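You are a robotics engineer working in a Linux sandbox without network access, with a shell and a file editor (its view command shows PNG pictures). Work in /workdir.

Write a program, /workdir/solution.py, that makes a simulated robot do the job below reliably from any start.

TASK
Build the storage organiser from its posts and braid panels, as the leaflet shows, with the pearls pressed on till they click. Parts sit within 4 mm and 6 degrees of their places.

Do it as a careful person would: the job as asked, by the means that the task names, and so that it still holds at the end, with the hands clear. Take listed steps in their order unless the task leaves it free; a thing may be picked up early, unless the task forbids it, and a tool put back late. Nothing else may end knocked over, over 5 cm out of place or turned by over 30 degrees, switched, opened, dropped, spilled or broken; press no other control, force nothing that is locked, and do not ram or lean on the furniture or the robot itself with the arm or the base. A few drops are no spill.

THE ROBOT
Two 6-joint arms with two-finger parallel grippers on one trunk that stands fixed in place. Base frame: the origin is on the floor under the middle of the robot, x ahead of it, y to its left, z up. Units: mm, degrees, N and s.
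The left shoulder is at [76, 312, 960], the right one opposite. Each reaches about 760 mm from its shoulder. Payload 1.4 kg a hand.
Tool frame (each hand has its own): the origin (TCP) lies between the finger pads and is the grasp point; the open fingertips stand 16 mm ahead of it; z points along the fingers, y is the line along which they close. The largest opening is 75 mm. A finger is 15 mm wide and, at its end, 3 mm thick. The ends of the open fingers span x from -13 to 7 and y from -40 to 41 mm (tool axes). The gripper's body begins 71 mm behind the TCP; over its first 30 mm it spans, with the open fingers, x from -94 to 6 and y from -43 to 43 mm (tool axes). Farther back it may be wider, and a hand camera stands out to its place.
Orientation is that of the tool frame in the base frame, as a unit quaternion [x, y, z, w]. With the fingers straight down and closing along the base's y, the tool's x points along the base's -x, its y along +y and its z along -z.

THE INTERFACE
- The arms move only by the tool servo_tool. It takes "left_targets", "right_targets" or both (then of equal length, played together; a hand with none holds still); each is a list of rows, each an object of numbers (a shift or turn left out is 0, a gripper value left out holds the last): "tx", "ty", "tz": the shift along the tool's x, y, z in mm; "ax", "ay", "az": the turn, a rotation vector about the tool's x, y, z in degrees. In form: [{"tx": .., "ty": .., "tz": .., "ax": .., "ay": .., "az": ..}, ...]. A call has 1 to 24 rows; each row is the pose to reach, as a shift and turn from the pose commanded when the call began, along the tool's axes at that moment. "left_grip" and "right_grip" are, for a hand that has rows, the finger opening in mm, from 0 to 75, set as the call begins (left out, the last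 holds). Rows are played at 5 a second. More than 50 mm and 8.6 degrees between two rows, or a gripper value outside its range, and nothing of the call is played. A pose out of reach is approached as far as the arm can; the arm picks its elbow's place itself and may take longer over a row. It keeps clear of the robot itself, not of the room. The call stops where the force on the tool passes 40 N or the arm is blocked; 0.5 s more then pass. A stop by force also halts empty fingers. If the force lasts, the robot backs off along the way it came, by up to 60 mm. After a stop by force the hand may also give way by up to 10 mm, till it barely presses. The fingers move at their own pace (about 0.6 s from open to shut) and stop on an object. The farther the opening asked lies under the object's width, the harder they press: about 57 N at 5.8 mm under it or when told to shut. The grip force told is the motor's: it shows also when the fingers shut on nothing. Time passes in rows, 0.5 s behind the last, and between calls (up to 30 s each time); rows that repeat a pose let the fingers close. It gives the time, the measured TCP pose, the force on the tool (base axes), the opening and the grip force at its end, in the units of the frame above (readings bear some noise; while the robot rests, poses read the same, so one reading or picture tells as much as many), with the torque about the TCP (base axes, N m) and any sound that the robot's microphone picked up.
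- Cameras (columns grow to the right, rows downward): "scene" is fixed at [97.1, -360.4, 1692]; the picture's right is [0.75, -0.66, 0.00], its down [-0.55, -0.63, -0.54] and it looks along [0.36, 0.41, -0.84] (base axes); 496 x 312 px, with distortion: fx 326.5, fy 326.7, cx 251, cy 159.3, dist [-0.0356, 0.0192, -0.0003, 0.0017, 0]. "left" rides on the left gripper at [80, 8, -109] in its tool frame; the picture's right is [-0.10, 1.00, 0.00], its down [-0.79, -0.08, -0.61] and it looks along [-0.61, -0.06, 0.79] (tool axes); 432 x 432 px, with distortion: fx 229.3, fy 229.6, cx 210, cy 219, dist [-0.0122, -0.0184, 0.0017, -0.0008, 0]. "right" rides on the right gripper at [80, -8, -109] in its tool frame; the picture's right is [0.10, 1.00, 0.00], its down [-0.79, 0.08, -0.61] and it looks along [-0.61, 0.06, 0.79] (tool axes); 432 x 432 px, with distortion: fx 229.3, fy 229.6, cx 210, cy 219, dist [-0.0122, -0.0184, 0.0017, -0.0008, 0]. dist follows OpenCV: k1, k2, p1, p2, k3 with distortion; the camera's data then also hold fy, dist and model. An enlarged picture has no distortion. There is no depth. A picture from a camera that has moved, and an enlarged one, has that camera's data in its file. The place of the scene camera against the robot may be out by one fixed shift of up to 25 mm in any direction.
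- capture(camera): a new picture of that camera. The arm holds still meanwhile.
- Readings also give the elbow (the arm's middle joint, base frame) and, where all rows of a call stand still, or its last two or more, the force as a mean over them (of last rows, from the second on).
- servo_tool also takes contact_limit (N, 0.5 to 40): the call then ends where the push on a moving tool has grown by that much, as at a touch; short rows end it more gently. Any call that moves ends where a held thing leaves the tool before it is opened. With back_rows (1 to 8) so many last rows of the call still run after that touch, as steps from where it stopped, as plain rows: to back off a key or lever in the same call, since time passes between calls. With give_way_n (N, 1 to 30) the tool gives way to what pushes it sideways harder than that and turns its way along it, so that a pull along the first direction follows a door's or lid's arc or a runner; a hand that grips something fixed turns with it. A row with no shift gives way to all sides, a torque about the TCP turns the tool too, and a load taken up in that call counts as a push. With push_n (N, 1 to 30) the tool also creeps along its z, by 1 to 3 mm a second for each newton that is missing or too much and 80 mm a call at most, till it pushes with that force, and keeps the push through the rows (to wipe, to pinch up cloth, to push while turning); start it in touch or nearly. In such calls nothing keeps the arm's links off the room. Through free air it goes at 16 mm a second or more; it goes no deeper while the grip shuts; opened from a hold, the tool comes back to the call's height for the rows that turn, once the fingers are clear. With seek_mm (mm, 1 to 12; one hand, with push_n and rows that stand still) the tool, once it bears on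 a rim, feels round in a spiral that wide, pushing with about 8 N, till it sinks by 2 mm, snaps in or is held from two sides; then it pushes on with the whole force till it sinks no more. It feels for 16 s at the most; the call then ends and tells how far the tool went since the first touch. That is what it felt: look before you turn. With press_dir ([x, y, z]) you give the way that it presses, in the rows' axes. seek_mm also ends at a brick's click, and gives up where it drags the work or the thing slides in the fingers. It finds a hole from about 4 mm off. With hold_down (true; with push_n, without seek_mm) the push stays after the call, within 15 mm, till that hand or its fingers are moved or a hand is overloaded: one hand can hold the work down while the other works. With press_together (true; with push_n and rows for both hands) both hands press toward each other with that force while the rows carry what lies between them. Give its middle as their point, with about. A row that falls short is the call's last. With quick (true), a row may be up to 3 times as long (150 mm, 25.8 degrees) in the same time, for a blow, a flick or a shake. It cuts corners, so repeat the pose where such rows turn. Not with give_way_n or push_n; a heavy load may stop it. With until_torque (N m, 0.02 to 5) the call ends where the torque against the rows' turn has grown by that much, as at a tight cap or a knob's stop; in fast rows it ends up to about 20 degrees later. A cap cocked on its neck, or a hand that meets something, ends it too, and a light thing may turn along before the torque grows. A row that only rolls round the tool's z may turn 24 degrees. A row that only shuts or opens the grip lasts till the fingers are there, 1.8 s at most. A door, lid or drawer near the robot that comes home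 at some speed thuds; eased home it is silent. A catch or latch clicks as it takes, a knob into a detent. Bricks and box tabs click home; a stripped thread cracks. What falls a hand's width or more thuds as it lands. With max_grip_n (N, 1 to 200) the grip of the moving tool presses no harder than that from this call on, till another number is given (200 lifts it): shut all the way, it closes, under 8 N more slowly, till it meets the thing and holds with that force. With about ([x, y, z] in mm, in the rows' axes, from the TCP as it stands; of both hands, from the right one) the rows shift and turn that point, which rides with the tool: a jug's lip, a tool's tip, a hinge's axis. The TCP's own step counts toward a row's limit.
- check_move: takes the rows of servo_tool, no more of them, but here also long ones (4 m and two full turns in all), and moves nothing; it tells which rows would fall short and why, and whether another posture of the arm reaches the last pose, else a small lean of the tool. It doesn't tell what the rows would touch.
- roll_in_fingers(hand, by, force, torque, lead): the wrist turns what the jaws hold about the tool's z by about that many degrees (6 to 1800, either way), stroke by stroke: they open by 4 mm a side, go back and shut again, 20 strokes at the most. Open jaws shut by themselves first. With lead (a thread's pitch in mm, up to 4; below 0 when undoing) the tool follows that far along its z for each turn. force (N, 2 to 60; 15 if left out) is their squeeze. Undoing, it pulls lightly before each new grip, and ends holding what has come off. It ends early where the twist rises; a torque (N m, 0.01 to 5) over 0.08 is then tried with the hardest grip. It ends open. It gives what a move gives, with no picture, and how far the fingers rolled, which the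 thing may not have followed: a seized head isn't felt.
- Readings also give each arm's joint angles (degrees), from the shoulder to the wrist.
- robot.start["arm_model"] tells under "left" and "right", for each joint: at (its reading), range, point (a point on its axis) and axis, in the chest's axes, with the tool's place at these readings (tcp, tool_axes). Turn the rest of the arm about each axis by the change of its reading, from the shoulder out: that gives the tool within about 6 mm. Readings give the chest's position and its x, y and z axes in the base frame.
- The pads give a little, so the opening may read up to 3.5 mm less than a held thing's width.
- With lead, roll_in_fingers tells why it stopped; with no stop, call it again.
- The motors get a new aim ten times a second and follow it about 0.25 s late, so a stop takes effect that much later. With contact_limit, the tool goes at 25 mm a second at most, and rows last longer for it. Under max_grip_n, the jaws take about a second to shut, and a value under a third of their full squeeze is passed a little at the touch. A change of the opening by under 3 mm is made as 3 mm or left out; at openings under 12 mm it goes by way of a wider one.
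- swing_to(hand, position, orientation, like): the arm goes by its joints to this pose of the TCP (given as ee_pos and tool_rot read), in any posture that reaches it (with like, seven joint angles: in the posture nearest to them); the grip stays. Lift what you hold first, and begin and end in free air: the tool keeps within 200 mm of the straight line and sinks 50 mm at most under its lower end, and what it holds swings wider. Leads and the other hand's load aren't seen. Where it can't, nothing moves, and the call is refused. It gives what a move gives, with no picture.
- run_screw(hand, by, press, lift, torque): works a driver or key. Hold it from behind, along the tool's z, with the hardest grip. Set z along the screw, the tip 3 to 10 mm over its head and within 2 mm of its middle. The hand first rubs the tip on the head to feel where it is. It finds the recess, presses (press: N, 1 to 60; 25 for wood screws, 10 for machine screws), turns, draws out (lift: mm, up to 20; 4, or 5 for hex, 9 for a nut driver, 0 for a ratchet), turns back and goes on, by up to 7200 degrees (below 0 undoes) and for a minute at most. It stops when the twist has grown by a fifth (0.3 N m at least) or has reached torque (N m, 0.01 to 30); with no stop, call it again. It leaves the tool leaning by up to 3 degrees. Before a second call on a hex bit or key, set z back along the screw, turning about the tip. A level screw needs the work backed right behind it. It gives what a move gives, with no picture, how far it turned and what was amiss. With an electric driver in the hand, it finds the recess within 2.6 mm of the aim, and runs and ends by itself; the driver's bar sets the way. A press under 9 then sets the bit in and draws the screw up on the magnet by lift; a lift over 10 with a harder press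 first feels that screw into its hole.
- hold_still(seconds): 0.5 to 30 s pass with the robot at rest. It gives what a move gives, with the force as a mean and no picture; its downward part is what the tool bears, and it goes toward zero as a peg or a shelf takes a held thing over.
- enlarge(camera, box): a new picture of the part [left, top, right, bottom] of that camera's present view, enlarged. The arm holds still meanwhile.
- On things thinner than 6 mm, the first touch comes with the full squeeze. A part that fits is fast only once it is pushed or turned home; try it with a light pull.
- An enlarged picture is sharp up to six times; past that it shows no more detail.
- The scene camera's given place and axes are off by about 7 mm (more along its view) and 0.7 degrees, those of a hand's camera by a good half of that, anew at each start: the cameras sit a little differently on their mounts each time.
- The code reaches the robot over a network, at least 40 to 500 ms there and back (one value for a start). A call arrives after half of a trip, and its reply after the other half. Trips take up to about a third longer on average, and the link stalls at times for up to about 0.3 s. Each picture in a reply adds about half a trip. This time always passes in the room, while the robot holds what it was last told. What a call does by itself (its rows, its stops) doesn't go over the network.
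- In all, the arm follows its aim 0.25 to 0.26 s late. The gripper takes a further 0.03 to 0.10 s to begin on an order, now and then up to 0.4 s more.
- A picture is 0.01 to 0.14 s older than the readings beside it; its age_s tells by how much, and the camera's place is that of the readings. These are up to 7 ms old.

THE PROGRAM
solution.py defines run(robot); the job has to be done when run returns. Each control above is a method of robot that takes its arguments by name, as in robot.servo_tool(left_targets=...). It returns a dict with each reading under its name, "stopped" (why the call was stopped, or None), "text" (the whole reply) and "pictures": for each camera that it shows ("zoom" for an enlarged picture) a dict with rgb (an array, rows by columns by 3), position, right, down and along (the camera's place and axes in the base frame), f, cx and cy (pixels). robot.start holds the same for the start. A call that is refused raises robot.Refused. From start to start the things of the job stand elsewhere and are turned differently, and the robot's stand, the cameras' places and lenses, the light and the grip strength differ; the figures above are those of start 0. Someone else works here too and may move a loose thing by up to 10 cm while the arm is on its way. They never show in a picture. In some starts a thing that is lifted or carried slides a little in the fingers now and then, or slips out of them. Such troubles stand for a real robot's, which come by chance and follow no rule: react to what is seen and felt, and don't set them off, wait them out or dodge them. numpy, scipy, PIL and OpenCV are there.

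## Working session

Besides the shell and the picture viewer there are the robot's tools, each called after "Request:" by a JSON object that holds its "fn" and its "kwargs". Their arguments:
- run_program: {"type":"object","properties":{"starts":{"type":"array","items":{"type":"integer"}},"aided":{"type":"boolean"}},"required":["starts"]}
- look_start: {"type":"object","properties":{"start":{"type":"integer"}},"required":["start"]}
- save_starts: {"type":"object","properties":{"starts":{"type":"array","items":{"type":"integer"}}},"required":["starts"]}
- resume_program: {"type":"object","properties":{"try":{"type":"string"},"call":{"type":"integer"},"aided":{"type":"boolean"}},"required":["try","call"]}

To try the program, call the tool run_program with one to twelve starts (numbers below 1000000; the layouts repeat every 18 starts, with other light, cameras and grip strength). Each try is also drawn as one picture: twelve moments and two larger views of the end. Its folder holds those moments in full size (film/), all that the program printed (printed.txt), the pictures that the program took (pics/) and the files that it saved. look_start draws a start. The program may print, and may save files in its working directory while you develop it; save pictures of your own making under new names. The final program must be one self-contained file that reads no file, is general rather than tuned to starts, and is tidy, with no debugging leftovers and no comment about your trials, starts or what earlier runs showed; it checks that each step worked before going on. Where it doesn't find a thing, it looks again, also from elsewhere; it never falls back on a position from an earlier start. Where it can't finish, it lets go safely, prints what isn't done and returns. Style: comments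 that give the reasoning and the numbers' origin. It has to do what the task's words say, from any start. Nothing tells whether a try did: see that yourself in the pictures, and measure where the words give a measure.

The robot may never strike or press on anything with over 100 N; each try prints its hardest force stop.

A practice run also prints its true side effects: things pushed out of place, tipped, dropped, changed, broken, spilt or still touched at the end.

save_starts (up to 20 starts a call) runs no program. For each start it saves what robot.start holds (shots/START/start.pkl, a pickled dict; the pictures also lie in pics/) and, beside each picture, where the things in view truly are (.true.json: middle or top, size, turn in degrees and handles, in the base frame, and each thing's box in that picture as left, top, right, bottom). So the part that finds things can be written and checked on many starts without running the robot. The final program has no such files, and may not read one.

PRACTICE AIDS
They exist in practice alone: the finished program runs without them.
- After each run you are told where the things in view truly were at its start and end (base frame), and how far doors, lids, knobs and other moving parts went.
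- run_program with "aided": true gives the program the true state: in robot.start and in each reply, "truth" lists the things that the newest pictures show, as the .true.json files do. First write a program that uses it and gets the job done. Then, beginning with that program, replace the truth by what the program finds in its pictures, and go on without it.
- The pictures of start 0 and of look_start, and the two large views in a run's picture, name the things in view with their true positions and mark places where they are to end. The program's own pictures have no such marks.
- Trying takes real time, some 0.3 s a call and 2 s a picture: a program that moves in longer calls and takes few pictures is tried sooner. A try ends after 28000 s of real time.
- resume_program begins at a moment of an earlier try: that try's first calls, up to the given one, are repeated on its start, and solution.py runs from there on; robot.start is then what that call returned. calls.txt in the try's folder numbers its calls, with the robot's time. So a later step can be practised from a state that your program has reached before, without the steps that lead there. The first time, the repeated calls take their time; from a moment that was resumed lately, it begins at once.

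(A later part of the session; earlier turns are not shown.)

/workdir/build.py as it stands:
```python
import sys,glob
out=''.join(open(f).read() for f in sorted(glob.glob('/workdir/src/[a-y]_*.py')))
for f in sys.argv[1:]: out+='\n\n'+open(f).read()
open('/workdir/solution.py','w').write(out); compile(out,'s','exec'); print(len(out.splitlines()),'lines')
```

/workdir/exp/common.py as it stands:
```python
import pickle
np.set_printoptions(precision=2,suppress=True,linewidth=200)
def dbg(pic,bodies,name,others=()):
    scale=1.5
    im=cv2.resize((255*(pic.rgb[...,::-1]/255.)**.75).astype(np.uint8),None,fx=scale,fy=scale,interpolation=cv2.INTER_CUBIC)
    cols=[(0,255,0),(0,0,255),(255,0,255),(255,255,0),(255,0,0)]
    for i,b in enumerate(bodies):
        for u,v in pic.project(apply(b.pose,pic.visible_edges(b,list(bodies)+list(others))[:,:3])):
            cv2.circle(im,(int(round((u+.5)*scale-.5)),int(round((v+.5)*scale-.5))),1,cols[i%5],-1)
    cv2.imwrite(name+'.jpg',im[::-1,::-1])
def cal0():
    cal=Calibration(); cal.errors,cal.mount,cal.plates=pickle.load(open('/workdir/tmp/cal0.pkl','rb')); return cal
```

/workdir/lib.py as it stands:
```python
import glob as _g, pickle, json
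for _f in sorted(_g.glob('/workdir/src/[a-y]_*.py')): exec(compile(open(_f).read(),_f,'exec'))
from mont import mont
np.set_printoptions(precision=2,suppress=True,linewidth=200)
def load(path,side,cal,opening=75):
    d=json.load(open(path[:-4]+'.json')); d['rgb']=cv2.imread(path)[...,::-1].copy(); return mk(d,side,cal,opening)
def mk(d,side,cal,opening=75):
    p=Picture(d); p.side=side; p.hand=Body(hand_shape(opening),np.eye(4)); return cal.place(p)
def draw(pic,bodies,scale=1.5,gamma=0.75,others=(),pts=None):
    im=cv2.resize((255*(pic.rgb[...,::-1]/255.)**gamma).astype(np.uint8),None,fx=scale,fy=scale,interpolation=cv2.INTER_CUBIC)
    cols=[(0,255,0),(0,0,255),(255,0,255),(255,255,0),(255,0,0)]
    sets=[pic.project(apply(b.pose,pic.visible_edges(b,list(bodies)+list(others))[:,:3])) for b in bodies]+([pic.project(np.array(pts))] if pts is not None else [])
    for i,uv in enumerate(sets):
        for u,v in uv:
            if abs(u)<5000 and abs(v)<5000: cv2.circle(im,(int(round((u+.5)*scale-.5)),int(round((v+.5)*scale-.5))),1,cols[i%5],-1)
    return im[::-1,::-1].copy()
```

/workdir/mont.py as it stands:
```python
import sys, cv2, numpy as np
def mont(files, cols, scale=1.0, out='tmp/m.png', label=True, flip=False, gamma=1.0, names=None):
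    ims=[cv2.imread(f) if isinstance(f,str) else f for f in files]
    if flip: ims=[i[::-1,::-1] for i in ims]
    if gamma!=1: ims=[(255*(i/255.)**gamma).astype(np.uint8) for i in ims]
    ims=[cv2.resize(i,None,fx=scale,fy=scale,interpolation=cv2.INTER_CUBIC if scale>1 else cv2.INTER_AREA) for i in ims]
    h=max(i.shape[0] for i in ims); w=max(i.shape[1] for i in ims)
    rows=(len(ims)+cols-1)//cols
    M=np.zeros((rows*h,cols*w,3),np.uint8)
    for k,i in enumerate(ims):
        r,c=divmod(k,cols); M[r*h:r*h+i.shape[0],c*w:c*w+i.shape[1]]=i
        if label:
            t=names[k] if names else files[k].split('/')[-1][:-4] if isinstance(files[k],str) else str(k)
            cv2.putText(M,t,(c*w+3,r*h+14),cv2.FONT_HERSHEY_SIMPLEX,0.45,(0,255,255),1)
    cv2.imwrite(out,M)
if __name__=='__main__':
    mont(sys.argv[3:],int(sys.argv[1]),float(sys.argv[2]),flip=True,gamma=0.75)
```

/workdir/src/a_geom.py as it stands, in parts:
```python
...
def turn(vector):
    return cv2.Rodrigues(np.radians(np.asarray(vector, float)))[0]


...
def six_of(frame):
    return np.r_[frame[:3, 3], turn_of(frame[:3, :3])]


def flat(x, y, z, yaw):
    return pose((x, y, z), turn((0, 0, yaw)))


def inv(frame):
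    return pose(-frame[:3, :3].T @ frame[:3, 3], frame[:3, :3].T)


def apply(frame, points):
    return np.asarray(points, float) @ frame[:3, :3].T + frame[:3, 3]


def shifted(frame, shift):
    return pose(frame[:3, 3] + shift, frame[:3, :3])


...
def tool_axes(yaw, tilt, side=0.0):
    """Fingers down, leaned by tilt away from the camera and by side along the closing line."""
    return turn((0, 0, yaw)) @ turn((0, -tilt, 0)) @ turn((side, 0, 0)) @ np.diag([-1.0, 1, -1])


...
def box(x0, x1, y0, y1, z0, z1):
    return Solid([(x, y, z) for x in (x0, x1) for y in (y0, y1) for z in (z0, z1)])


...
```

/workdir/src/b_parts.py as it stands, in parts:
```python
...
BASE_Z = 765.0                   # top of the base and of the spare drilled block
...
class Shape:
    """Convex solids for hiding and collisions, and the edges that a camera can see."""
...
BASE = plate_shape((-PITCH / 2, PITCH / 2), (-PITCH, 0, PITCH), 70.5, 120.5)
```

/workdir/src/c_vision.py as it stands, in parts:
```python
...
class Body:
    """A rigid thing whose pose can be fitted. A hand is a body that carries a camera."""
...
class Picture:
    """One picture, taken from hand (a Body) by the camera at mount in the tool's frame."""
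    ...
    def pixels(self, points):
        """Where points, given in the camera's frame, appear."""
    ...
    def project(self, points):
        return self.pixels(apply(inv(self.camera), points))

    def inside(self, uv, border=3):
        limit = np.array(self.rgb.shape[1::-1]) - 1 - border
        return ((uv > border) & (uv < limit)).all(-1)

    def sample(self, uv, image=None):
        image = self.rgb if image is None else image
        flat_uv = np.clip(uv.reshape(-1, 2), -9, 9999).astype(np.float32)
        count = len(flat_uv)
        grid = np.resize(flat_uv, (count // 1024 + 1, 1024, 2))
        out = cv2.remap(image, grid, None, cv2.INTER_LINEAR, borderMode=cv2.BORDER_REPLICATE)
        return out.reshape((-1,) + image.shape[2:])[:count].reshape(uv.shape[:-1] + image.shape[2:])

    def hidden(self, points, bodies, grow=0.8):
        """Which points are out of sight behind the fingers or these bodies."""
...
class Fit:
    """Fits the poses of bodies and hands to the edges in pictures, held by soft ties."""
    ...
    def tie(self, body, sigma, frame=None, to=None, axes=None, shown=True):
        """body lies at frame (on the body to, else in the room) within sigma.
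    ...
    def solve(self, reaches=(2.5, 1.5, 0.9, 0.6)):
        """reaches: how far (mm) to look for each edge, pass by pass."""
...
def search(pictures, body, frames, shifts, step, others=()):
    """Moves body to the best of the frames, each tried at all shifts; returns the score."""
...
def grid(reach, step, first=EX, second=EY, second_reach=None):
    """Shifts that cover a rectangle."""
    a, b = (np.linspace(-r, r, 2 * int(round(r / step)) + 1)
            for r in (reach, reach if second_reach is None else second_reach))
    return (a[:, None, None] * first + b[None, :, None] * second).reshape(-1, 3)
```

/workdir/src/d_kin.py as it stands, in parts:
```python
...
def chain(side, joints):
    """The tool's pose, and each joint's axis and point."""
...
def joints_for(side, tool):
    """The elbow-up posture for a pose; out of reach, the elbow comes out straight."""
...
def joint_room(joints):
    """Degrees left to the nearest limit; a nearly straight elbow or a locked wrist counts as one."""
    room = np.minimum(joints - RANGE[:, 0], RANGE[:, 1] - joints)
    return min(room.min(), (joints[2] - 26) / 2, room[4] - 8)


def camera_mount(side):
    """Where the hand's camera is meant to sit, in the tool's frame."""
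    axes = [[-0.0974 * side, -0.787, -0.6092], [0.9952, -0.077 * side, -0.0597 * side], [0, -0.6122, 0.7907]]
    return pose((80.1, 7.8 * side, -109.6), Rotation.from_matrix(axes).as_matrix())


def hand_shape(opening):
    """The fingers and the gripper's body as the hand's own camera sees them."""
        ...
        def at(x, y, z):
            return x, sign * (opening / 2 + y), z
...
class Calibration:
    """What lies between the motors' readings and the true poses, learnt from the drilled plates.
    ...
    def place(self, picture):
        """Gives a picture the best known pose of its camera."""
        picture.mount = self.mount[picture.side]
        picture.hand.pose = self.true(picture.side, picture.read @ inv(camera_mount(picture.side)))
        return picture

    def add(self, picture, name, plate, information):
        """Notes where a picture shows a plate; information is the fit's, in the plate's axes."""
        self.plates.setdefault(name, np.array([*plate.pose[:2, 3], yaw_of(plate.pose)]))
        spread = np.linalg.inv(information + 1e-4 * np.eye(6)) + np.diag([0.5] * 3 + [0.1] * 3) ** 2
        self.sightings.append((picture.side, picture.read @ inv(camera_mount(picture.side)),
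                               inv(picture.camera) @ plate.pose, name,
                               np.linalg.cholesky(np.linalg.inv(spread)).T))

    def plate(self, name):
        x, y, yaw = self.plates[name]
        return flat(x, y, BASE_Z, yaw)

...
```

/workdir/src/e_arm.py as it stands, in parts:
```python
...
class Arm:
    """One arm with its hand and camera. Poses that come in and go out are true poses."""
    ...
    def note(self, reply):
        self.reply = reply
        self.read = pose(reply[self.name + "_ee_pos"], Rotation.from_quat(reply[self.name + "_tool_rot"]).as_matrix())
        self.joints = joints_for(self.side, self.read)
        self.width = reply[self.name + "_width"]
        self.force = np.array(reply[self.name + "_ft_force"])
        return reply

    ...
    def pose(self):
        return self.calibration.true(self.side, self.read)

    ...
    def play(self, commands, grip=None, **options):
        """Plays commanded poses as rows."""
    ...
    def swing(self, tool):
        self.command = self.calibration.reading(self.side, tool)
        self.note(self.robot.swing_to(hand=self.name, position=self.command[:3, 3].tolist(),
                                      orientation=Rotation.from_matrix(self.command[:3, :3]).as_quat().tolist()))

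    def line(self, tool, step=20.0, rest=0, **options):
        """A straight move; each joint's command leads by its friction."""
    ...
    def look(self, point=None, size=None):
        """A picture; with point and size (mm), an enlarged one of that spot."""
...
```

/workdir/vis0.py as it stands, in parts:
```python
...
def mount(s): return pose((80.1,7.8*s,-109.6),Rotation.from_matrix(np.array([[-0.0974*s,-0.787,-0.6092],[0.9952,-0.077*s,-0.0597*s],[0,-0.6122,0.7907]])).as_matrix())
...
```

```bash
cd /workdir
cat > exp/e3.py <<'EOF'
def run(robot):
    cal=cal0(); A=Arm(robot,cal,1); B=Arm(robot,cal,-1); log=open('log.txt','w'); S=[]
    def P(*a): print(*a,file=log,flush=True)
    def keep(p): S.append(p); 
    A.swing(pose((420,130,930),tool_axes(0,30)))
    B.swing(pose((360,-110,990),tool_axes(90,55))); robot.hold_still(seconds=1)
    out=[]
    for yaw,tilt,w in ((0,30,75),(0,30,10),(60,30,40)):
        A.line(pose((420,130,930),tool_axes(yaw,tilt)),rest=4,grip=w); B.note(A.reply)
        p=B.look(apply(A.pose,(0,0,-110)),330); out.append((p.rgb.astype(np.uint8),p.focal,p.centre,p.camera,A.pose,A.width))
    pickle.dump(out,open('grip.pkl','wb'))
    A.line(pose((430,130,860),tool_axes(0,20)),rest=5)
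    for j in (3,4,5,0,1,2):
        c=joints_for(1,A.command); q0=A.joints; c0=c.copy(); rec=[]
        st=(.2 if j>2 else .1 if j else .05)
        for d in [st]*10+[-st]*14:
            c[j]+=d; A.play([chain(1,c)[0]]*2); rec.append(A.joints[j]-q0[j])
        P(j,'e0',round(c0[j]-q0[j],2),np.array(rec),'others',A.joints-q0)
EOF
python3 build.py exp/common.py exp/e3.py
```

```text
806 lines
```

Request:
{"fn": "run_program", "kwargs": {"starts": [0]}}

```text
start 0: the program ran to its end; ended at 177 s after 154 calls; force stops 0; side effects: none; picture: runs/011_start0/film.png
truly, at the start (base frame, mm): organiser base middle [500.0, 0.0, 757.0], turned -90.0 degrees; corner post middle [550.0, 411.0, 792.0], turned 36.0 degrees; corner post middle [649.0, 318.0, 783.0], turned -102.0 degrees; dark post middle [426.0, 285.0, 788.0], turned -13.0 degrees; dark post middle [504.0, 392.0, 788.0], turned -25.0 degrees; corner post middle [331.0, 265.0, 792.0], turned 146.0 degrees; corner post middle [611.0, 387.0, 792.0], turned 40.0 degrees; braid panel middle [580.0, -210.0, 780.0], turned -90.0 degrees; braid panel middle [515.0, -335.0, 780.0], turned -90.0 degrees; braid panel middle [450.0, -210.0, 780.0], turned -90.0 degrees; braid panel middle [385.0, -335.0, 780.0], turned -90.0 degrees; braid panel middle [450.0, -335.0, 780.0], turned -90.0 degrees; braid panel middle [515.0, -210.0, 780.0], turned -90.0 degrees; handle divider middle [580.0, -335.0, 803.0], turned -90.0 degrees; pearl finial middle [441.0, 429.0, 761.0], turned 15.0 degrees; pearl finial middle [501.0, 348.0, 761.0], turned 123.0 degrees
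truly, at the end (base frame, mm): organiser base middle [500.0, 0.0, 757.0], turned -90.0 degrees; corner post middle [550.0, 411.0, 792.0], turned 36.0 degrees; corner post middle [649.0, 318.0, 783.0], turned -102.0 degrees; dark post middle [426.0, 285.0, 788.0], turned -13.0 degrees; dark post middle [504.0, 392.0, 788.0], turned -25.0 degrees; corner post middle [331.0, 265.0, 792.0], turned 146.0 degrees; corner post middle [611.0, 387.0, 792.0], turned 40.0 degrees; braid panel middle [580.0, -210.0, 780.0], turned -90.0 degrees; braid panel middle [515.0, -335.0, 780.0], turned -90.0 degrees; braid panel middle [450.0, -210.0, 780.0], turned -90.0 degrees; braid panel middle [385.0, -335.0, 780.0], turned -90.0 degrees; braid panel middle [450.0, -335.0, 780.0], turned -90.0 degrees; braid panel middle [515.0, -210.0, 780.0], turned -90.0 degrees; handle divider middle [580.0, -335.0, 803.0], turned -90.0 degrees; pearl finial middle [441.0, 429.0, 761.0], turned 15.0 degrees; pearl finial middle [501.0, 348.0, 761.0], turned 123.0 degrees
```

```bash
cd /workdir && cat runs/011_start0/log.txt; cat > tmp/g3.py <<'EOF'
import sys; sys.path.insert(0,'/workdir')
from lib import *
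ims=[]
for rgb,f,c,cam,T,w in pickle.load(open('runs/011_start0/grip.pkl','rb')):
    im=cv2.resize((255*(rgb[...,::-1]/255.)**.55).astype(np.uint8),None,fx=1.5,fy=1.5)
    def pr(p):
        q=apply(inv(cam)@T,p); return (q[:,:2]/q[:,2:]*f+c+.5)*1.5
    for s,col in [(x,(0,255,0)) for x in hand_shape(w).solids]+[(box(-21,21,-21,21,-23,0).at(camera_mount(1)),(0,0,255))]:
        cv2.polylines(im,[cv2.convexHull(pr(s.corners).astype(np.int32))],True,col,1)
    ims.append(im[::-1,::-1])
mont(ims,3,.9,label=False)
EOF
python3 tmp/g3.py
```

```text
3 e0 -0.21 [-0.1  -0.    0.03 -0.    0.03  0.51  0.55  0.53  0.74  1.02  1.06  1.18  1.23  1.34  1.36  1.25  1.26  1.29  0.66  0.5   0.44 -0.22 -0.17 -0.1 ] others [-0.18  0.25 -0.45 -0.1  -0.62 -0.45]
4 e0 -0.06 [ 0.12  0.1   0.11  0.09  0.65  0.56  0.56  1.11  1.07  1.62  1.82  1.62  1.67  1.44  1.32  1.22  0.88  0.9   0.53  0.21  0.21  0.29 -0.26 -0.25] others [ 0.14 -0.1   0.47 -0.89 -0.25 -0.1 ]
5 e0 -0.17 [ 0.06  0.    0.02  0.12  0.12  0.11  0.79  0.91  0.97  1.61  1.48  1.48  1.48  1.41  1.41  1.32  0.95  0.95  0.41  0.42  0.42 -0.13 -0.25 -0.23] others [-0.13  0.02 -0.46 -0.09 -0.32 -0.23]
0 e0 0.03 [ 0.1   0.1   0.16  0.16  0.22  0.28  0.4   0.4   0.41  0.41  0.42  0.42  0.35  0.27  0.23  0.21  0.12  0.12  0.15  0.14  0.11  0.08  0.02 -0.06] others [-0.06  0.09  0.13  0.25 -0.08 -0.47]
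1 e0 -0.1 [-0.09  0.04  0.03  0.    0.    0.01  0.21  0.37  0.39  0.45  0.45  0.45  0.51  0.46  0.52  0.54  0.46  0.56  0.51  0.44  0.37  0.02 -0.   -0.03] others [-0.07 -0.03 -0.03 -0.09 -0.06  0.04]
2 e0 0.11 [ 0.17  0.2   0.56  0.55  0.45  0.59  0.68  1.22  1.31  1.46  1.41  1.11  0.81  0.64  0.41  0.4   0.2   0.1   0.15  0.07 -0.02 -0.33 -0.22 -0.44] others [ 0.12 -0.32 -0.44 -0.07  0.15 -0.09]
```

View /workdir/tmp/m.png

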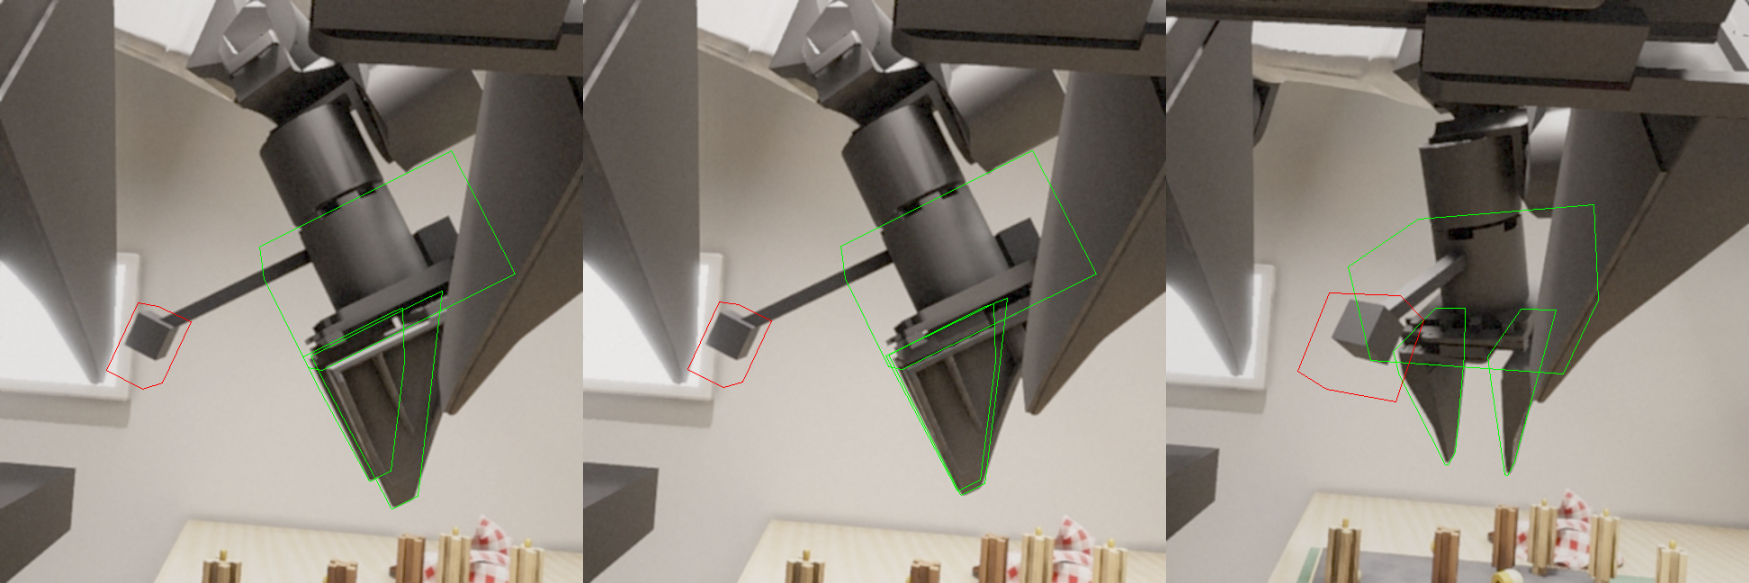

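```bash
cd /workdir
cat > exp/e4.py <<'EOF'
def run(robot):
    cal=Calibration(); A=Arm(robot,cal,1); log=open('log.txt','w')
    def P(*a): print(*a,file=log,flush=True)
    rng=np.random.default_rng(0); tip=np.array([18,0,55.])
    G0=pose((430,130,860),tool_axes(0,25)); A.swing(G0)
    err=lambda G: apply(A.read,tip)-apply(G,tip)
    jq=lambda: np.array(A.reply['left_joint angles'])[[0,1,3,4,5,6]]
    for k in range(8):
        A.play([G0]*3); P('hold rows',err(G0),joints_for(1,G0)-jq())
    for k in range(3):
        A.note(robot.hold_still(seconds=3)); P('still',err(G0),joints_for(1,G0)-jq())
    for k in range(3):
        A.play([G0]*20); P('long rows',err(G0),joints_for(1,G0)-jq())
    def trial(name,path,n=10):
        E=[];J=[]
        for k in range(n):
            G=shifted(G0,rng.uniform(-2,2,3)); q=joints_for(1,G)
            A.play([chain(1,q+np.array(d))[0] for d in path]); E.append(err(G)); J.append(q-jq())
        P(name,'mean',np.mean(E,0),'sd',np.std(E,0),'lag',np.mean(J,0),np.std(J,0))
    u=np.array([.7,-1.5,-1.2,2.5,2.5,2.5]); z=np.zeros(6)
    trial('fast',[u,u,u,z,z])
    trial('fast+rest',[u,u,u,z,z,z,z,z,z])
    trial('ramp3',[u,u,u,u*.67,u*.33,z,z])
    trial('ramp8',[u,u,u]+[u*t for t in np.linspace(1,0,9)[1:]]+[z])
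    trial('big',[2*u,2*u,2*u,u,z,z])
    v=np.array([.3,.6,.6,1.3,1.,1.])
    trial('dither',[v*s for s in (1,1,-1,-1,.8,.8,-.7,-.7,.6,.6,-.5,-.5,.4,.4,-.3,-.3,0,0)])
    trial('plain',[z]*3)
    trial('plain long',[z]*15)
EOF
python3 build.py exp/common.py exp/e4.py
```

```text
817 lines
```

Request:
{"fn": "run_program", "kwargs": {"starts": [0]}}

```text
start 0: the program ran to its end; ended at 245 s after 95 calls; force stops 0; side effects: none; picture: runs/012_start0/film.png
truly, at the start (base frame, mm): organiser base middle [500.0, 0.0, 757.0], turned -90.0 degrees; corner post middle [550.0, 411.0, 792.0], turned 36.0 degrees; corner post middle [649.0, 318.0, 783.0], turned -102.0 degrees; dark post middle [426.0, 285.0, 788.0], turned -13.0 degrees; dark post middle [504.0, 392.0, 788.0], turned -25.0 degrees; corner post middle [331.0, 265.0, 792.0], turned 146.0 degrees; corner post middle [611.0, 387.0, 792.0], turned 40.0 degrees; braid panel middle [580.0, -210.0, 780.0], turned -90.0 degrees; braid panel middle [515.0, -335.0, 780.0], turned -90.0 degrees; braid panel middle [450.0, -210.0, 780.0], turned -90.0 degrees; braid panel middle [385.0, -335.0, 780.0], turned -90.0 degrees; braid panel middle [450.0, -335.0, 780.0], turned -90.0 degrees; braid panel middle [515.0, -210.0, 780.0], turned -90.0 degrees; handle divider middle [580.0, -335.0, 803.0], turned -90.0 degrees; pearl finial middle [441.0, 429.0, 761.0], turned 15.0 degrees; pearl finial middle [501.0, 348.0, 761.0], turned 123.0 degrees
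truly, at the end (base frame, mm): organiser base middle [500.0, 0.0, 757.0], turned -90.0 degrees; corner post middle [550.0, 411.0, 792.0], turned 36.0 degrees; corner post middle [649.0, 318.0, 783.0], turned -102.0 degrees; dark post middle [426.0, 285.0, 788.0], turned -13.0 degrees; dark post middle [504.0, 392.0, 788.0], turned -25.0 degrees; corner post middle [331.0, 265.0, 792.0], turned 146.0 degrees; corner post middle [611.0, 387.0, 792.0], turned 40.0 degrees; braid panel middle [580.0, -210.0, 780.0], turned -90.0 degrees; braid panel middle [515.0, -335.0, 780.0], turned -90.0 degrees; braid panel middle [450.0, -210.0, 780.0], turned -90.0 degrees; braid panel middle [385.0, -335.0, 780.0], turned -90.0 degrees; braid panel middle [450.0, -335.0, 780.0], turned -90.0 degrees; braid panel middle [515.0, -210.0, 780.0], turned -90.0 degrees; handle divider middle [580.0, -335.0, 803.0], turned -90.0 degrees; pearl finial middle [441.0, 429.0, 761.0], turned 15.0 degrees; pearl finial middle [501.0, 348.0, 761.0], turned 123.0 degrees
```

```bash
cd /workdir && cat runs/012_start0/log.txt
```

```text
hold rows [-3.02  0.23  0.54] [-0.01  0.2  -0.15 -0.49  0.4   0.4 ]
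hold rows [-2.92  0.23  0.44] [-0.01  0.2  -0.15 -0.49  0.4   0.4 ]
hold rows [-2.92  0.23  0.44] [-0.01  0.2  -0.15 -0.49  0.4   0.4 ]
hold rows [-2.92  0.23  0.44] [-0.01  0.2  -0.15 -0.49  0.4   0.4 ]
hold rows [-2.92  0.23  0.44] [-0.01  0.2  -0.15 -0.49  0.4   0.4 ]
hold rows [-2.92  0.23  0.44] [-0.01  0.2  -0.15 -0.49  0.4   0.4 ]
hold rows [-2.92  0.23  0.34] [-0.01  0.2  -0.15 -0.49  0.4   0.4 ]
hold rows [-2.82  0.23  0.34] [-0.01  0.2  -0.15 -0.49  0.4   0.4 ]
still [-2.82  0.33  0.34] [-0.01  0.2  -0.15 -0.49  0.4   0.4 ]
still [-2.82  0.33  0.24] [-0.01  0.2  -0.15 -0.49  0.4   0.3 ]
still [-2.72  0.23  0.24] [-0.01  0.2  -0.15 -0.49  0.4   0.3 ]
long rows [-2.72  0.33  0.14] [-0.01  0.2  -0.15 -0.39  0.4   0.3 ]
long rows [-2.62  0.33  0.14] [-0.01  0.2  -0.15 -0.39  0.3   0.3 ]
long rows [-2.62  0.33  0.14] [-0.01  0.2  -0.15 -0.39  0.3   0.3 ]
fast mean [-1.65  1.34  1.39] sd [0.69 0.61 0.89] lag [-0.07  0.23  0.12 -0.71 -0.38 -0.49] [0.08 0.13 0.22 0.18 0.12 0.08]
fast+rest mean [-0.98  1.35  0.86] sd [0.43 0.7  0.61] lag [-0.03  0.16 -0.02 -0.39 -0.37 -0.41] [0.11 0.08 0.19 0.21 0.12 0.12]
ramp3 mean [-1.28  1.13  1.58] sd [0.83 0.49 0.39] lag [-0.07  0.25  0.13 -0.68 -0.36 -0.5 ] [0.12 0.12 0.19 0.17 0.13 0.14]
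ramp8 mean [-1.64  1.81  1.15] sd [0.61 0.47 0.78] lag [-0.06  0.24 -0.   -0.61 -0.48 -0.53] [0.07 0.09 0.2  0.25 0.11 0.12]
big mean [-1.42  1.98  2.29] sd [0.66 0.55 0.67] lag [ 0.02  0.33  0.13 -0.8  -0.41 -0.55] [0.1  0.13 0.24 0.27 0.1  0.14]
dither mean [-0.52  0.25 -0.08] sd [0.52 0.56 0.53] lag [ 0.04  0.02 -0.01 -0.13  0.05 -0.  ] [0.08 0.08 0.1  0.11 0.08 0.09]
plain mean [-1.37  0.98 -0.23] sd [0.78 0.38 1.12] lag [ 0.07 -0.01  0.06 -0.37  0.11  0.18] [0.05 0.2  0.19 0.27 0.06 0.11]
plain long mean [-0.95  0.53  0.32] sd [0.97 0.75 0.9 ] lag [ 0.03  0.04  0.1  -0.34  0.1   0.13] [0.08 0.13 0.14 0.34 0.05 0.15]
```

```bash
cd /workdir
cat > exp/s1.py <<'EOF'
def rectified(picture, xs, ys, z, camera):
    points = np.stack(np.broadcast_arrays(xs[:, None], ys[None], z), -1).astype(float)
    local = apply(inv(camera), points)
    uv = picture.pixels(local)
    seen = picture.inside(uv) & (local[..., 2] > 30)
    seen &= ~picture.hidden(apply(picture.camera, local.reshape(-1, 3)), [], 4).reshape(seen.shape)
    return picture.sample(uv), seen

def spot_base(picture):
    step=3.0
    xs, ys = np.arange(200, 800, step), np.arange(-330, 400, step)
    x, y = np.meshgrid(np.arange(-111, 112, step), np.arange(-156, 157, step), indexing="ij")
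    best = (-np.inf,)
    for pitch in (-6, -3, 0, 3, 6):
        camera = picture.camera @ pose(rot=turn((pitch, 0, 0)))
        rgb, seen = rectified(picture, xs, ys, BASE_Z, camera)
        light = np.log(rgb[..., 0] + 15)
        light = (np.clip(light - np.median(light[seen]), -0.6, 0.6) * seen).astype(np.float32)
        for yaw in range(-15, 16, 3):
            c, s = np.cos(np.radians(yaw)), np.sin(np.radians(yaw))
            out = np.maximum(abs(c * x + s * y) - 71, abs(c * y - s * x) - 121)
            rim = (-np.sign(out) * (abs(out) < 14)).astype(np.float32)
            rim -= (rim != 0) * rim.sum() / (rim != 0).sum()
            match = cv2.matchTemplate(light, rim, cv2.TM_CCORR)
            i, j = np.unravel_index(match.argmax(), match.shape)
            if match[i, j] > best[0]:
                best = (match[i, j], picture.camera @ inv(camera) @ flat(xs[i] + 111, ys[j] + 156, BASE_Z, yaw))
    return best[1]

def aimed(side, eye, target, swivel=0.0, lean=0.0):
    sight = np.asarray(target, float) - eye
    tilt = np.degrees(np.arctan2(np.hypot(*sight[:2]), -sight[2])) - 22
    rot = tool_axes(np.degrees(np.arctan2(sight[1], sight[0])) + swivel, tilt, lean)
    return pose(eye - rot @ camera_mount(side)[:3, 3], rot)

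def run(robot):
    cal=Calibration(); out=[]
    def keep(A,tag):
        raw=robot.capture(camera=A.name)['pictures'][A.name]; out.append((A.side,tag,raw))
    for side in (1,-1):
        A=Arm(robot,cal,side); home=A.pose
        A.swing(pose((362,100*side,985),tool_axes(0,20))); robot.hold_still(seconds=.7); keep(A,'first')
        if side==1:
            p=Picture(out[-1][2]); p.side=1; p.hand=Body(hand_shape(75),np.eye(4)); cal.place(p)
            B=spot_base(p); b=B[:3,3].copy(); b[2]=765; print(b[:2].round())
        m=np.array([1,side,1.])
        V=[((-250,230,310),(0,0,0),0,0),((-90,300,290),(0,60,0),0,8),((-260,-10,260),(0,60,0),10,-8),((-130,110,330),(0,60,0),-25,0),((-270,140,215),(0,40,0),0,10),
           ((-330,260,330),(-110,250,0),0,0),((-250,430,300),(-60,240,0),0,0),((-240,100,300),(-40,290,0),0,0),((-130,280,310),(60,290,0),0,0),((-110,450,280),(70,270,0),0,0)]
        for k,(e,t,sw,le) in enumerate(V):
            eye=b+m*e; tg=b+m*t
            for _ in range(30):
                T=aimed(side,eye,tg,sw*side,le*side)
                if joint_room(joints_for(side,T))>8 and eye[0]>150: break
                eye=eye+.1*(np.array([230,300*side,1060])-eye)
            try: A.swing(T)
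            except robot.Refused as e: print('refused',side,k); continue
            robot.hold_still(seconds=.7); keep(A,k)
        A.swing(home)
    pickle.dump(out,open('views.pkl','wb'))
EOF
python3 build.py exp/common.py exp/s1.py
```

```text
847 lines
```

Request:
{"fn": "run_program", "kwargs": {"starts": [4]}}

```text
start 4: the program ran to its end; ended at 71 s after 68 calls; force stops 0; side effects: none; picture: runs/013_start4/film.png
truly, at the start (base frame, mm): organiser base middle [500.0, 100.0, 757.0], turned -90.0 degrees; corner post middle [386.0, 199.0, 792.0], turned 54.0 degrees; corner post middle [371.0, 458.0, 792.0], turned 79.0 degrees; dark post middle [367.0, 503.0, 788.0], turned -141.0 degrees; dark post middle [698.0, 459.0, 751.0], turned 113.0 degrees; corner post middle [672.0, 388.0, 751.0], turned -140.0 degrees; corner post middle [482.0, 487.0, 792.0], turned 49.0 degrees; braid panel middle [580.0, -110.0, 780.0], turned -90.0 degrees; braid panel middle [515.0, -235.0, 780.0], turned -90.0 degrees; braid panel middle [450.0, -110.0, 780.0], turned -90.0 degrees; braid panel middle [385.0, -235.0, 780.0], turned -90.0 degrees; braid panel middle [450.0, -235.0, 780.0], turned -90.0 degrees; braid panel middle [515.0, -110.0, 780.0], turned -90.0 degrees; handle divider middle [580.0, -235.0, 803.0], turned -90.0 degrees; pearl finial middle [302.0, 329.0, 761.0], turned -178.0 degrees; pearl finial middle [399.0, 267.0, 761.0], turned -122.0 degrees
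truly, at the end (base frame, mm): organiser base middle [500.0, 100.0, 757.0], turned -90.0 degrees; corner post middle [386.0, 199.0, 792.0], turned 54.0 degrees; corner post middle [371.0, 458.0, 792.0], turned 79.0 degrees; dark post middle [367.0, 503.0, 788.0], turned -141.0 degrees; dark post middle [698.0, 459.0, 751.0], turned 113.0 degrees; corner post middle [672.0, 388.0, 751.0], turned -140.0 degrees; corner post middle [482.0, 487.0, 792.0], turned 49.0 degrees; braid panel middle [580.0, -110.0, 780.0], turned -90.0 degrees; braid panel middle [515.0, -235.0, 780.0], turned -90.0 degrees; braid panel middle [450.0, -110.0, 780.0], turned -90.0 degrees; braid panel middle [385.0, -235.0, 780.0], turned -90.0 degrees; braid panel middle [450.0, -235.0, 780.0], turned -90.0 degrees; braid panel middle [515.0, -110.0, 780.0], turned -90.0 degrees; handle divider middle [580.0, -235.0, 803.0], turned -90.0 degrees; pearl finial middle [302.0, 329.0, 761.0], turned -178.0 degrees; pearl finial middle [399.0, 267.0, 761.0], turned -122.0 degrees
[509.  93.]
```

```bash
cd /workdir && cat runs/013_start4/printed.txt; python3 mont.py 6 0.65 $(ls runs/013_start4/pics/*_{left,right}.png | grep -v /000)
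```

```text
[509.  93.]
```

View /workdir/tmp/m.png

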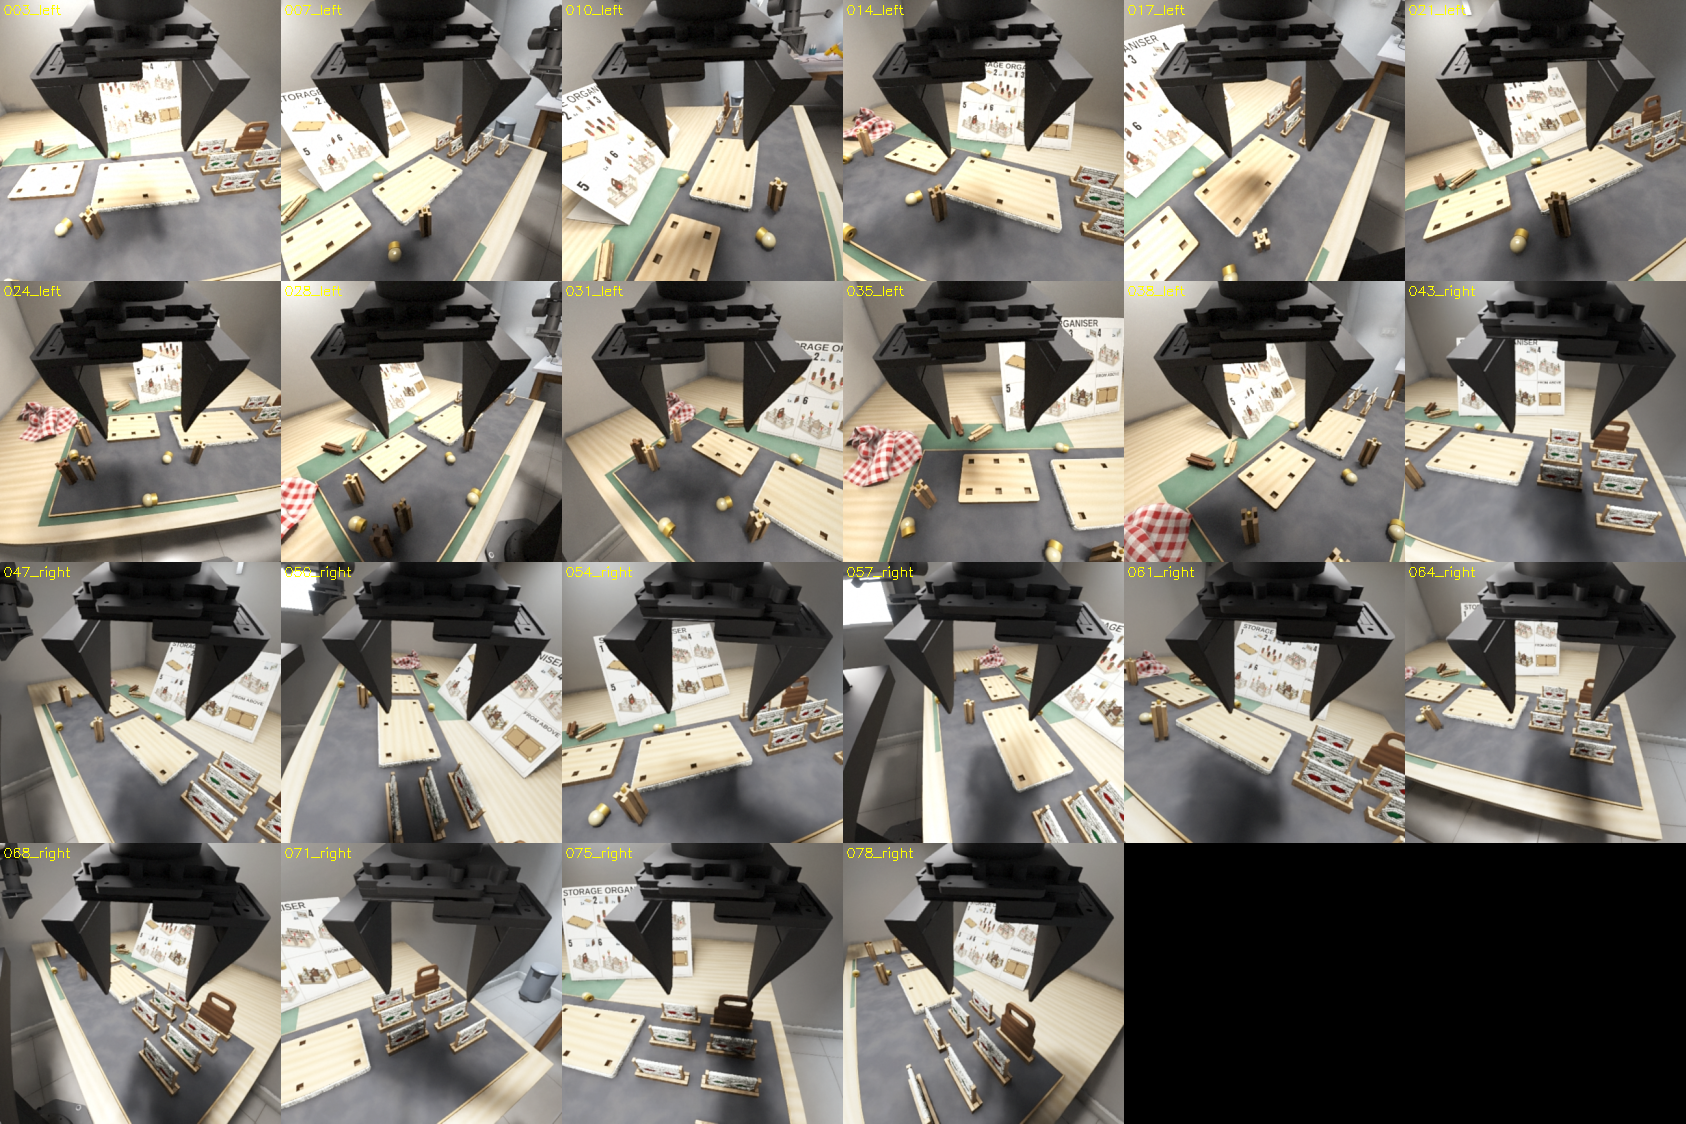

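```bash
cd /workdir && cat > tmp/s2.py <<'EOF'
import sys; sys.path.insert(0,'/workdir')
from lib import *
import time
src=open('exp/s1.py').read(); exec(src[:src.index('def run')])
V=pickle.load(open('runs/013_start4/views.pkl','rb'))
cal=Calibration(); pics=[]
t=time.time()
for side,tag,raw in V:
    p=mk(raw,side,cal); pics.append(p)
    if tag=='first':
        b=Body(BASE,spot_base(p)); 
    else: b=Body(BASE,cal.plate('base'))
    sc=search([p],b,[b.pose@flat(0,0,0,y)@pose(rot=turn((0,a,0))) for y in (-3,0,3) for a in (-3,0,3)],grid(18,2),2)
    F=Fit([p]).tie(b,[15,15,15,4,4,4]).solve((6,4,2.5,1.5,1))
    ok=F.support[b][0]>.7 and F.support[b][1]>50
    print(side,tag,round(sc,2),F.support[b],b.pose[:3,3],ok)
    if ok: cal.add(p,'base',b,F.information); cal.solve(1)
print(time.time()-t)
for s in (1,-1):
    raw=[r for sd,t,r in V if sd==s]
    med=mk(dict(raw[0],rgb=np.median([r['rgb'] for r in raw],0)),s,cal)
    out=Body(med.hand.shape.outline,med.hand.pose.copy()); med.hand.shape=Shape([],[],0)
    search([med],out,[shifted(out.pose,med.camera[:3,2]*d) for d in (-6,0,6)],grid(9,1,med.camera[:3,0],med.camera[:3,1]),1)
    F=Fit([med]).tie(out,[3,3,3,.25,.25,.25],frame=med.hand.pose,axes=med.mount).solve()
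    cal.mount[s]=inv(out.pose)@med.camera; print(six_of(cal.mount[s])-six_of(camera_mount(s)),F.support[out])
cal.solve(); print(cal.plates,cal.errors)
pickle.dump((cal.errors,cal.mount,cal.plates),open('tmp/cal4.pkl','wb'))
B=cal.plate('base')
for p in pics: cal.place(p)
xs=B[0,3]+np.arange(300,-300,-1.); ys=B[1,3]+np.arange(560,-480,-1.)
ims=[]
for z in (749,765):
    st=[]
    for p in pics:
        rgb,seen=rectified(p,xs,ys,z,p.camera); d=np.linalg.norm(np.stack(np.broadcast_arrays(xs[:,None],ys[None],z),-1)-p.camera[:3,3],axis=-1)
        rgb[~seen|(d>520)]=np.nan; st.append(rgb)
    im=np.nan_to_num(np.nanmedian(st,0))[...,::-1].astype(np.uint8).copy()
    for k in range(0,600,100): cv2.line(im,(0,k),(1040,k),(0,255,255),1) if z==749 else 0
    for k in range(60,1040,100): cv2.line(im,(k,0),(k,600),(0,255,255),1) if z==749 else 0
    ims.append(im)
mont(ims,1,1,label=False)
EOF
python3 tmp/s2.py 2>&1 | sed 's/np.float64//g' | grep -v -i warn
```

```text
  im=np.nan_to_num(np.nanmedian(st,0))[...,::-1].astype(np.uint8).copy()
1 first 0.53 ((0.9285714285714286), 156) [508.35  93.95 769.45] True
1 0 0.58 ((0.9642857142857143), 162) [499.62  95.64 761.8 ] True
1 1 0.59 ((1.0), 140) [502.14  95.32 759.92] True
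1 2 0.66 ((0.9583333333333334), 161) [504.75  95.69 765.71] True
1 3 0.67 ((0.9345238095238095), 157) [501.33  93.89 764.  ] True
1 4 0.59 ((0.9166666666666666), 154) [501.49  98.44 765.22] True
1 5 0.58 ((0.9735099337748344), 147) [504.29  96.79 763.8 ] True
1 6 0.45 ((1.0), 112) [501.55  96.59 764.55] True
1 7 0.65 ((0.9910714285714286), 111) [502.9   96.85 764.41] True
1 8 0.65 ((0.9880952380952381), 83) [501.93  94.15 763.42] True
1 9 0.57 ((1.0), 110) [502.19  93.26 763.15] True
-1 first 0.6 ((0.9642857142857143), 162) [515.8   84.76 766.5 ] True
-1 0 0.59 ((0.9583333333333334), 161) [501.58  98.45 766.97] True
-1 1 0.63 ((0.9142857142857143), 128) [500.27 100.33 764.77] True
-1 2 0.59 ((0.9226190476190477), 155) [500.6  100.07 768.25] True
-1 3 0.64 ((0.9523809523809523), 160) [503.1   98.14 765.03] True
-1 4 0.62 ((0.9931972789115646), 146) [502.99  97.59 765.52] True
-1 5 0.53 ((0.9571428571428572), 134) [500.86  99.24 765.14] True
-1 6 0.39 ((0.9844961240310077), 127) [502.44  96.96 765.51] True
-1 7 0.65 ((1.0), 112) [502.    98.91 765.14] True
-1 8 0.64 ((0.9576271186440678), 113) [500.62  97.93 766.85] True
-1 9 0.5 ((0.9732142857142857), 109) [504.13  97.7  764.82] True
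14.180194854736328
[ 0.85  1.28 -0.55 -0.15  0.2   0.11] ((1.0), 98)
[-1.07  2.34  1.9  -0.05  0.21 -0.17] ((0.9795918367346939), 96)
{'base': array([502.41,  99.6 ,   0.02])} {1: array([-0.45,  1.14, -0.08,  0.34, -1.3 ,  0.58,  4.35,  0.85,  0.78,  0.24, -0.91,  0.01,  2.09,  0.67, -2.53,  0.07, -0.23, -0.05, -0.07,  0.45, -0.21]), -1: array([-0.45,  1.3 ,  0.02, -1.37, -2.16, -2.99, -1.47, -2.47,  3.83, -0.41, -1.06, -0.01,  1.87, -0.11, -1.43, -0.21, -0.18, -0.02,  0.02,  0.36,  0.16])}
```

View /workdir/tmp/m.png

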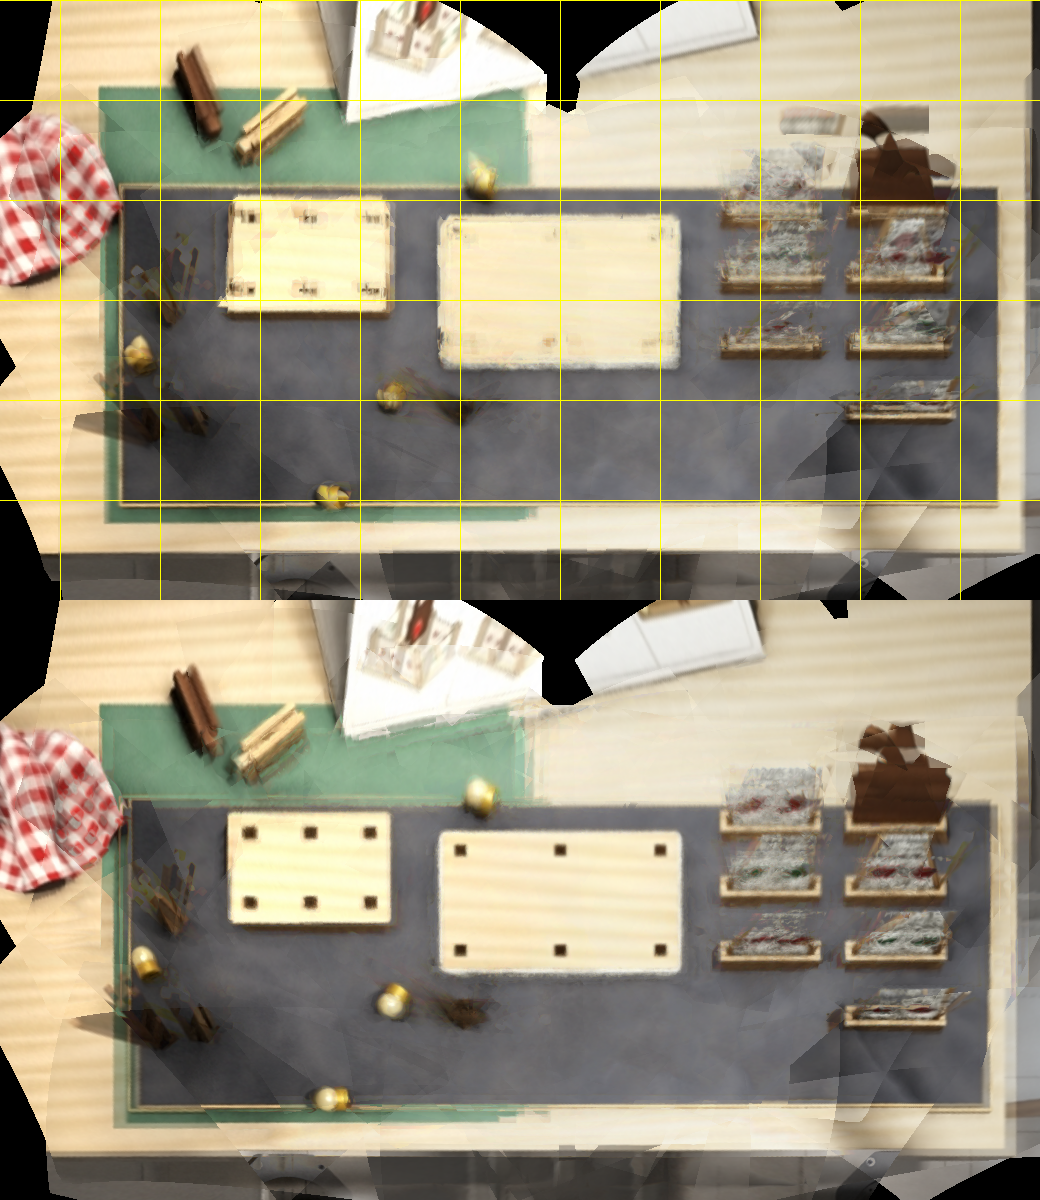

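```bash
cd /workdir
cat > tmp/s3.py <<'EOF'
import sys; sys.path.insert(0,'/workdir')
from lib import *
V=pickle.load(open('runs/013_start4/views.pkl','rb'))
cal=Calibration(); cal.errors,cal.mount,cal.plates=pickle.load(open('tmp/cal4.pkl','rb'))
B=cal.plate('base')
def face(p,x,y,k=4):
    ys=y+np.arange(60,-60,-1/k); zs=749+np.arange(120,-10,-1/k)
    P=np.stack(np.broadcast_arrays(x,ys[None],zs[:,None]),-1); im=(255*(p.sample(p.project(P))[...,::-1]/255)**.7).astype(np.uint8).copy()
    for v in range(0,130,10): cv2.line(im,(0,v*k),(12,v*k),(0,255,255),1); cv2.line(im,(v*k,0),(v*k,12),(0,255,255),1)
    return im
ims=[face(mk(V[i][2],-1,cal),B[0,3]+77,B[1,3]-335) for i in (19,20,21)]
cal.errors,cal.mount,cal.plates=pickle.load(open('tmp/cal0.pkl','rb')); B=cal.plate('base')
ims+=[face(load('runs/008_start0/pics/059_zoom.png',-1,cal),B[0,3]-53,B[1,3]-210)]
mont(ims,4,.9,label=False)
EOF
python3 tmp/s3.py
```

```text
(no output)
```

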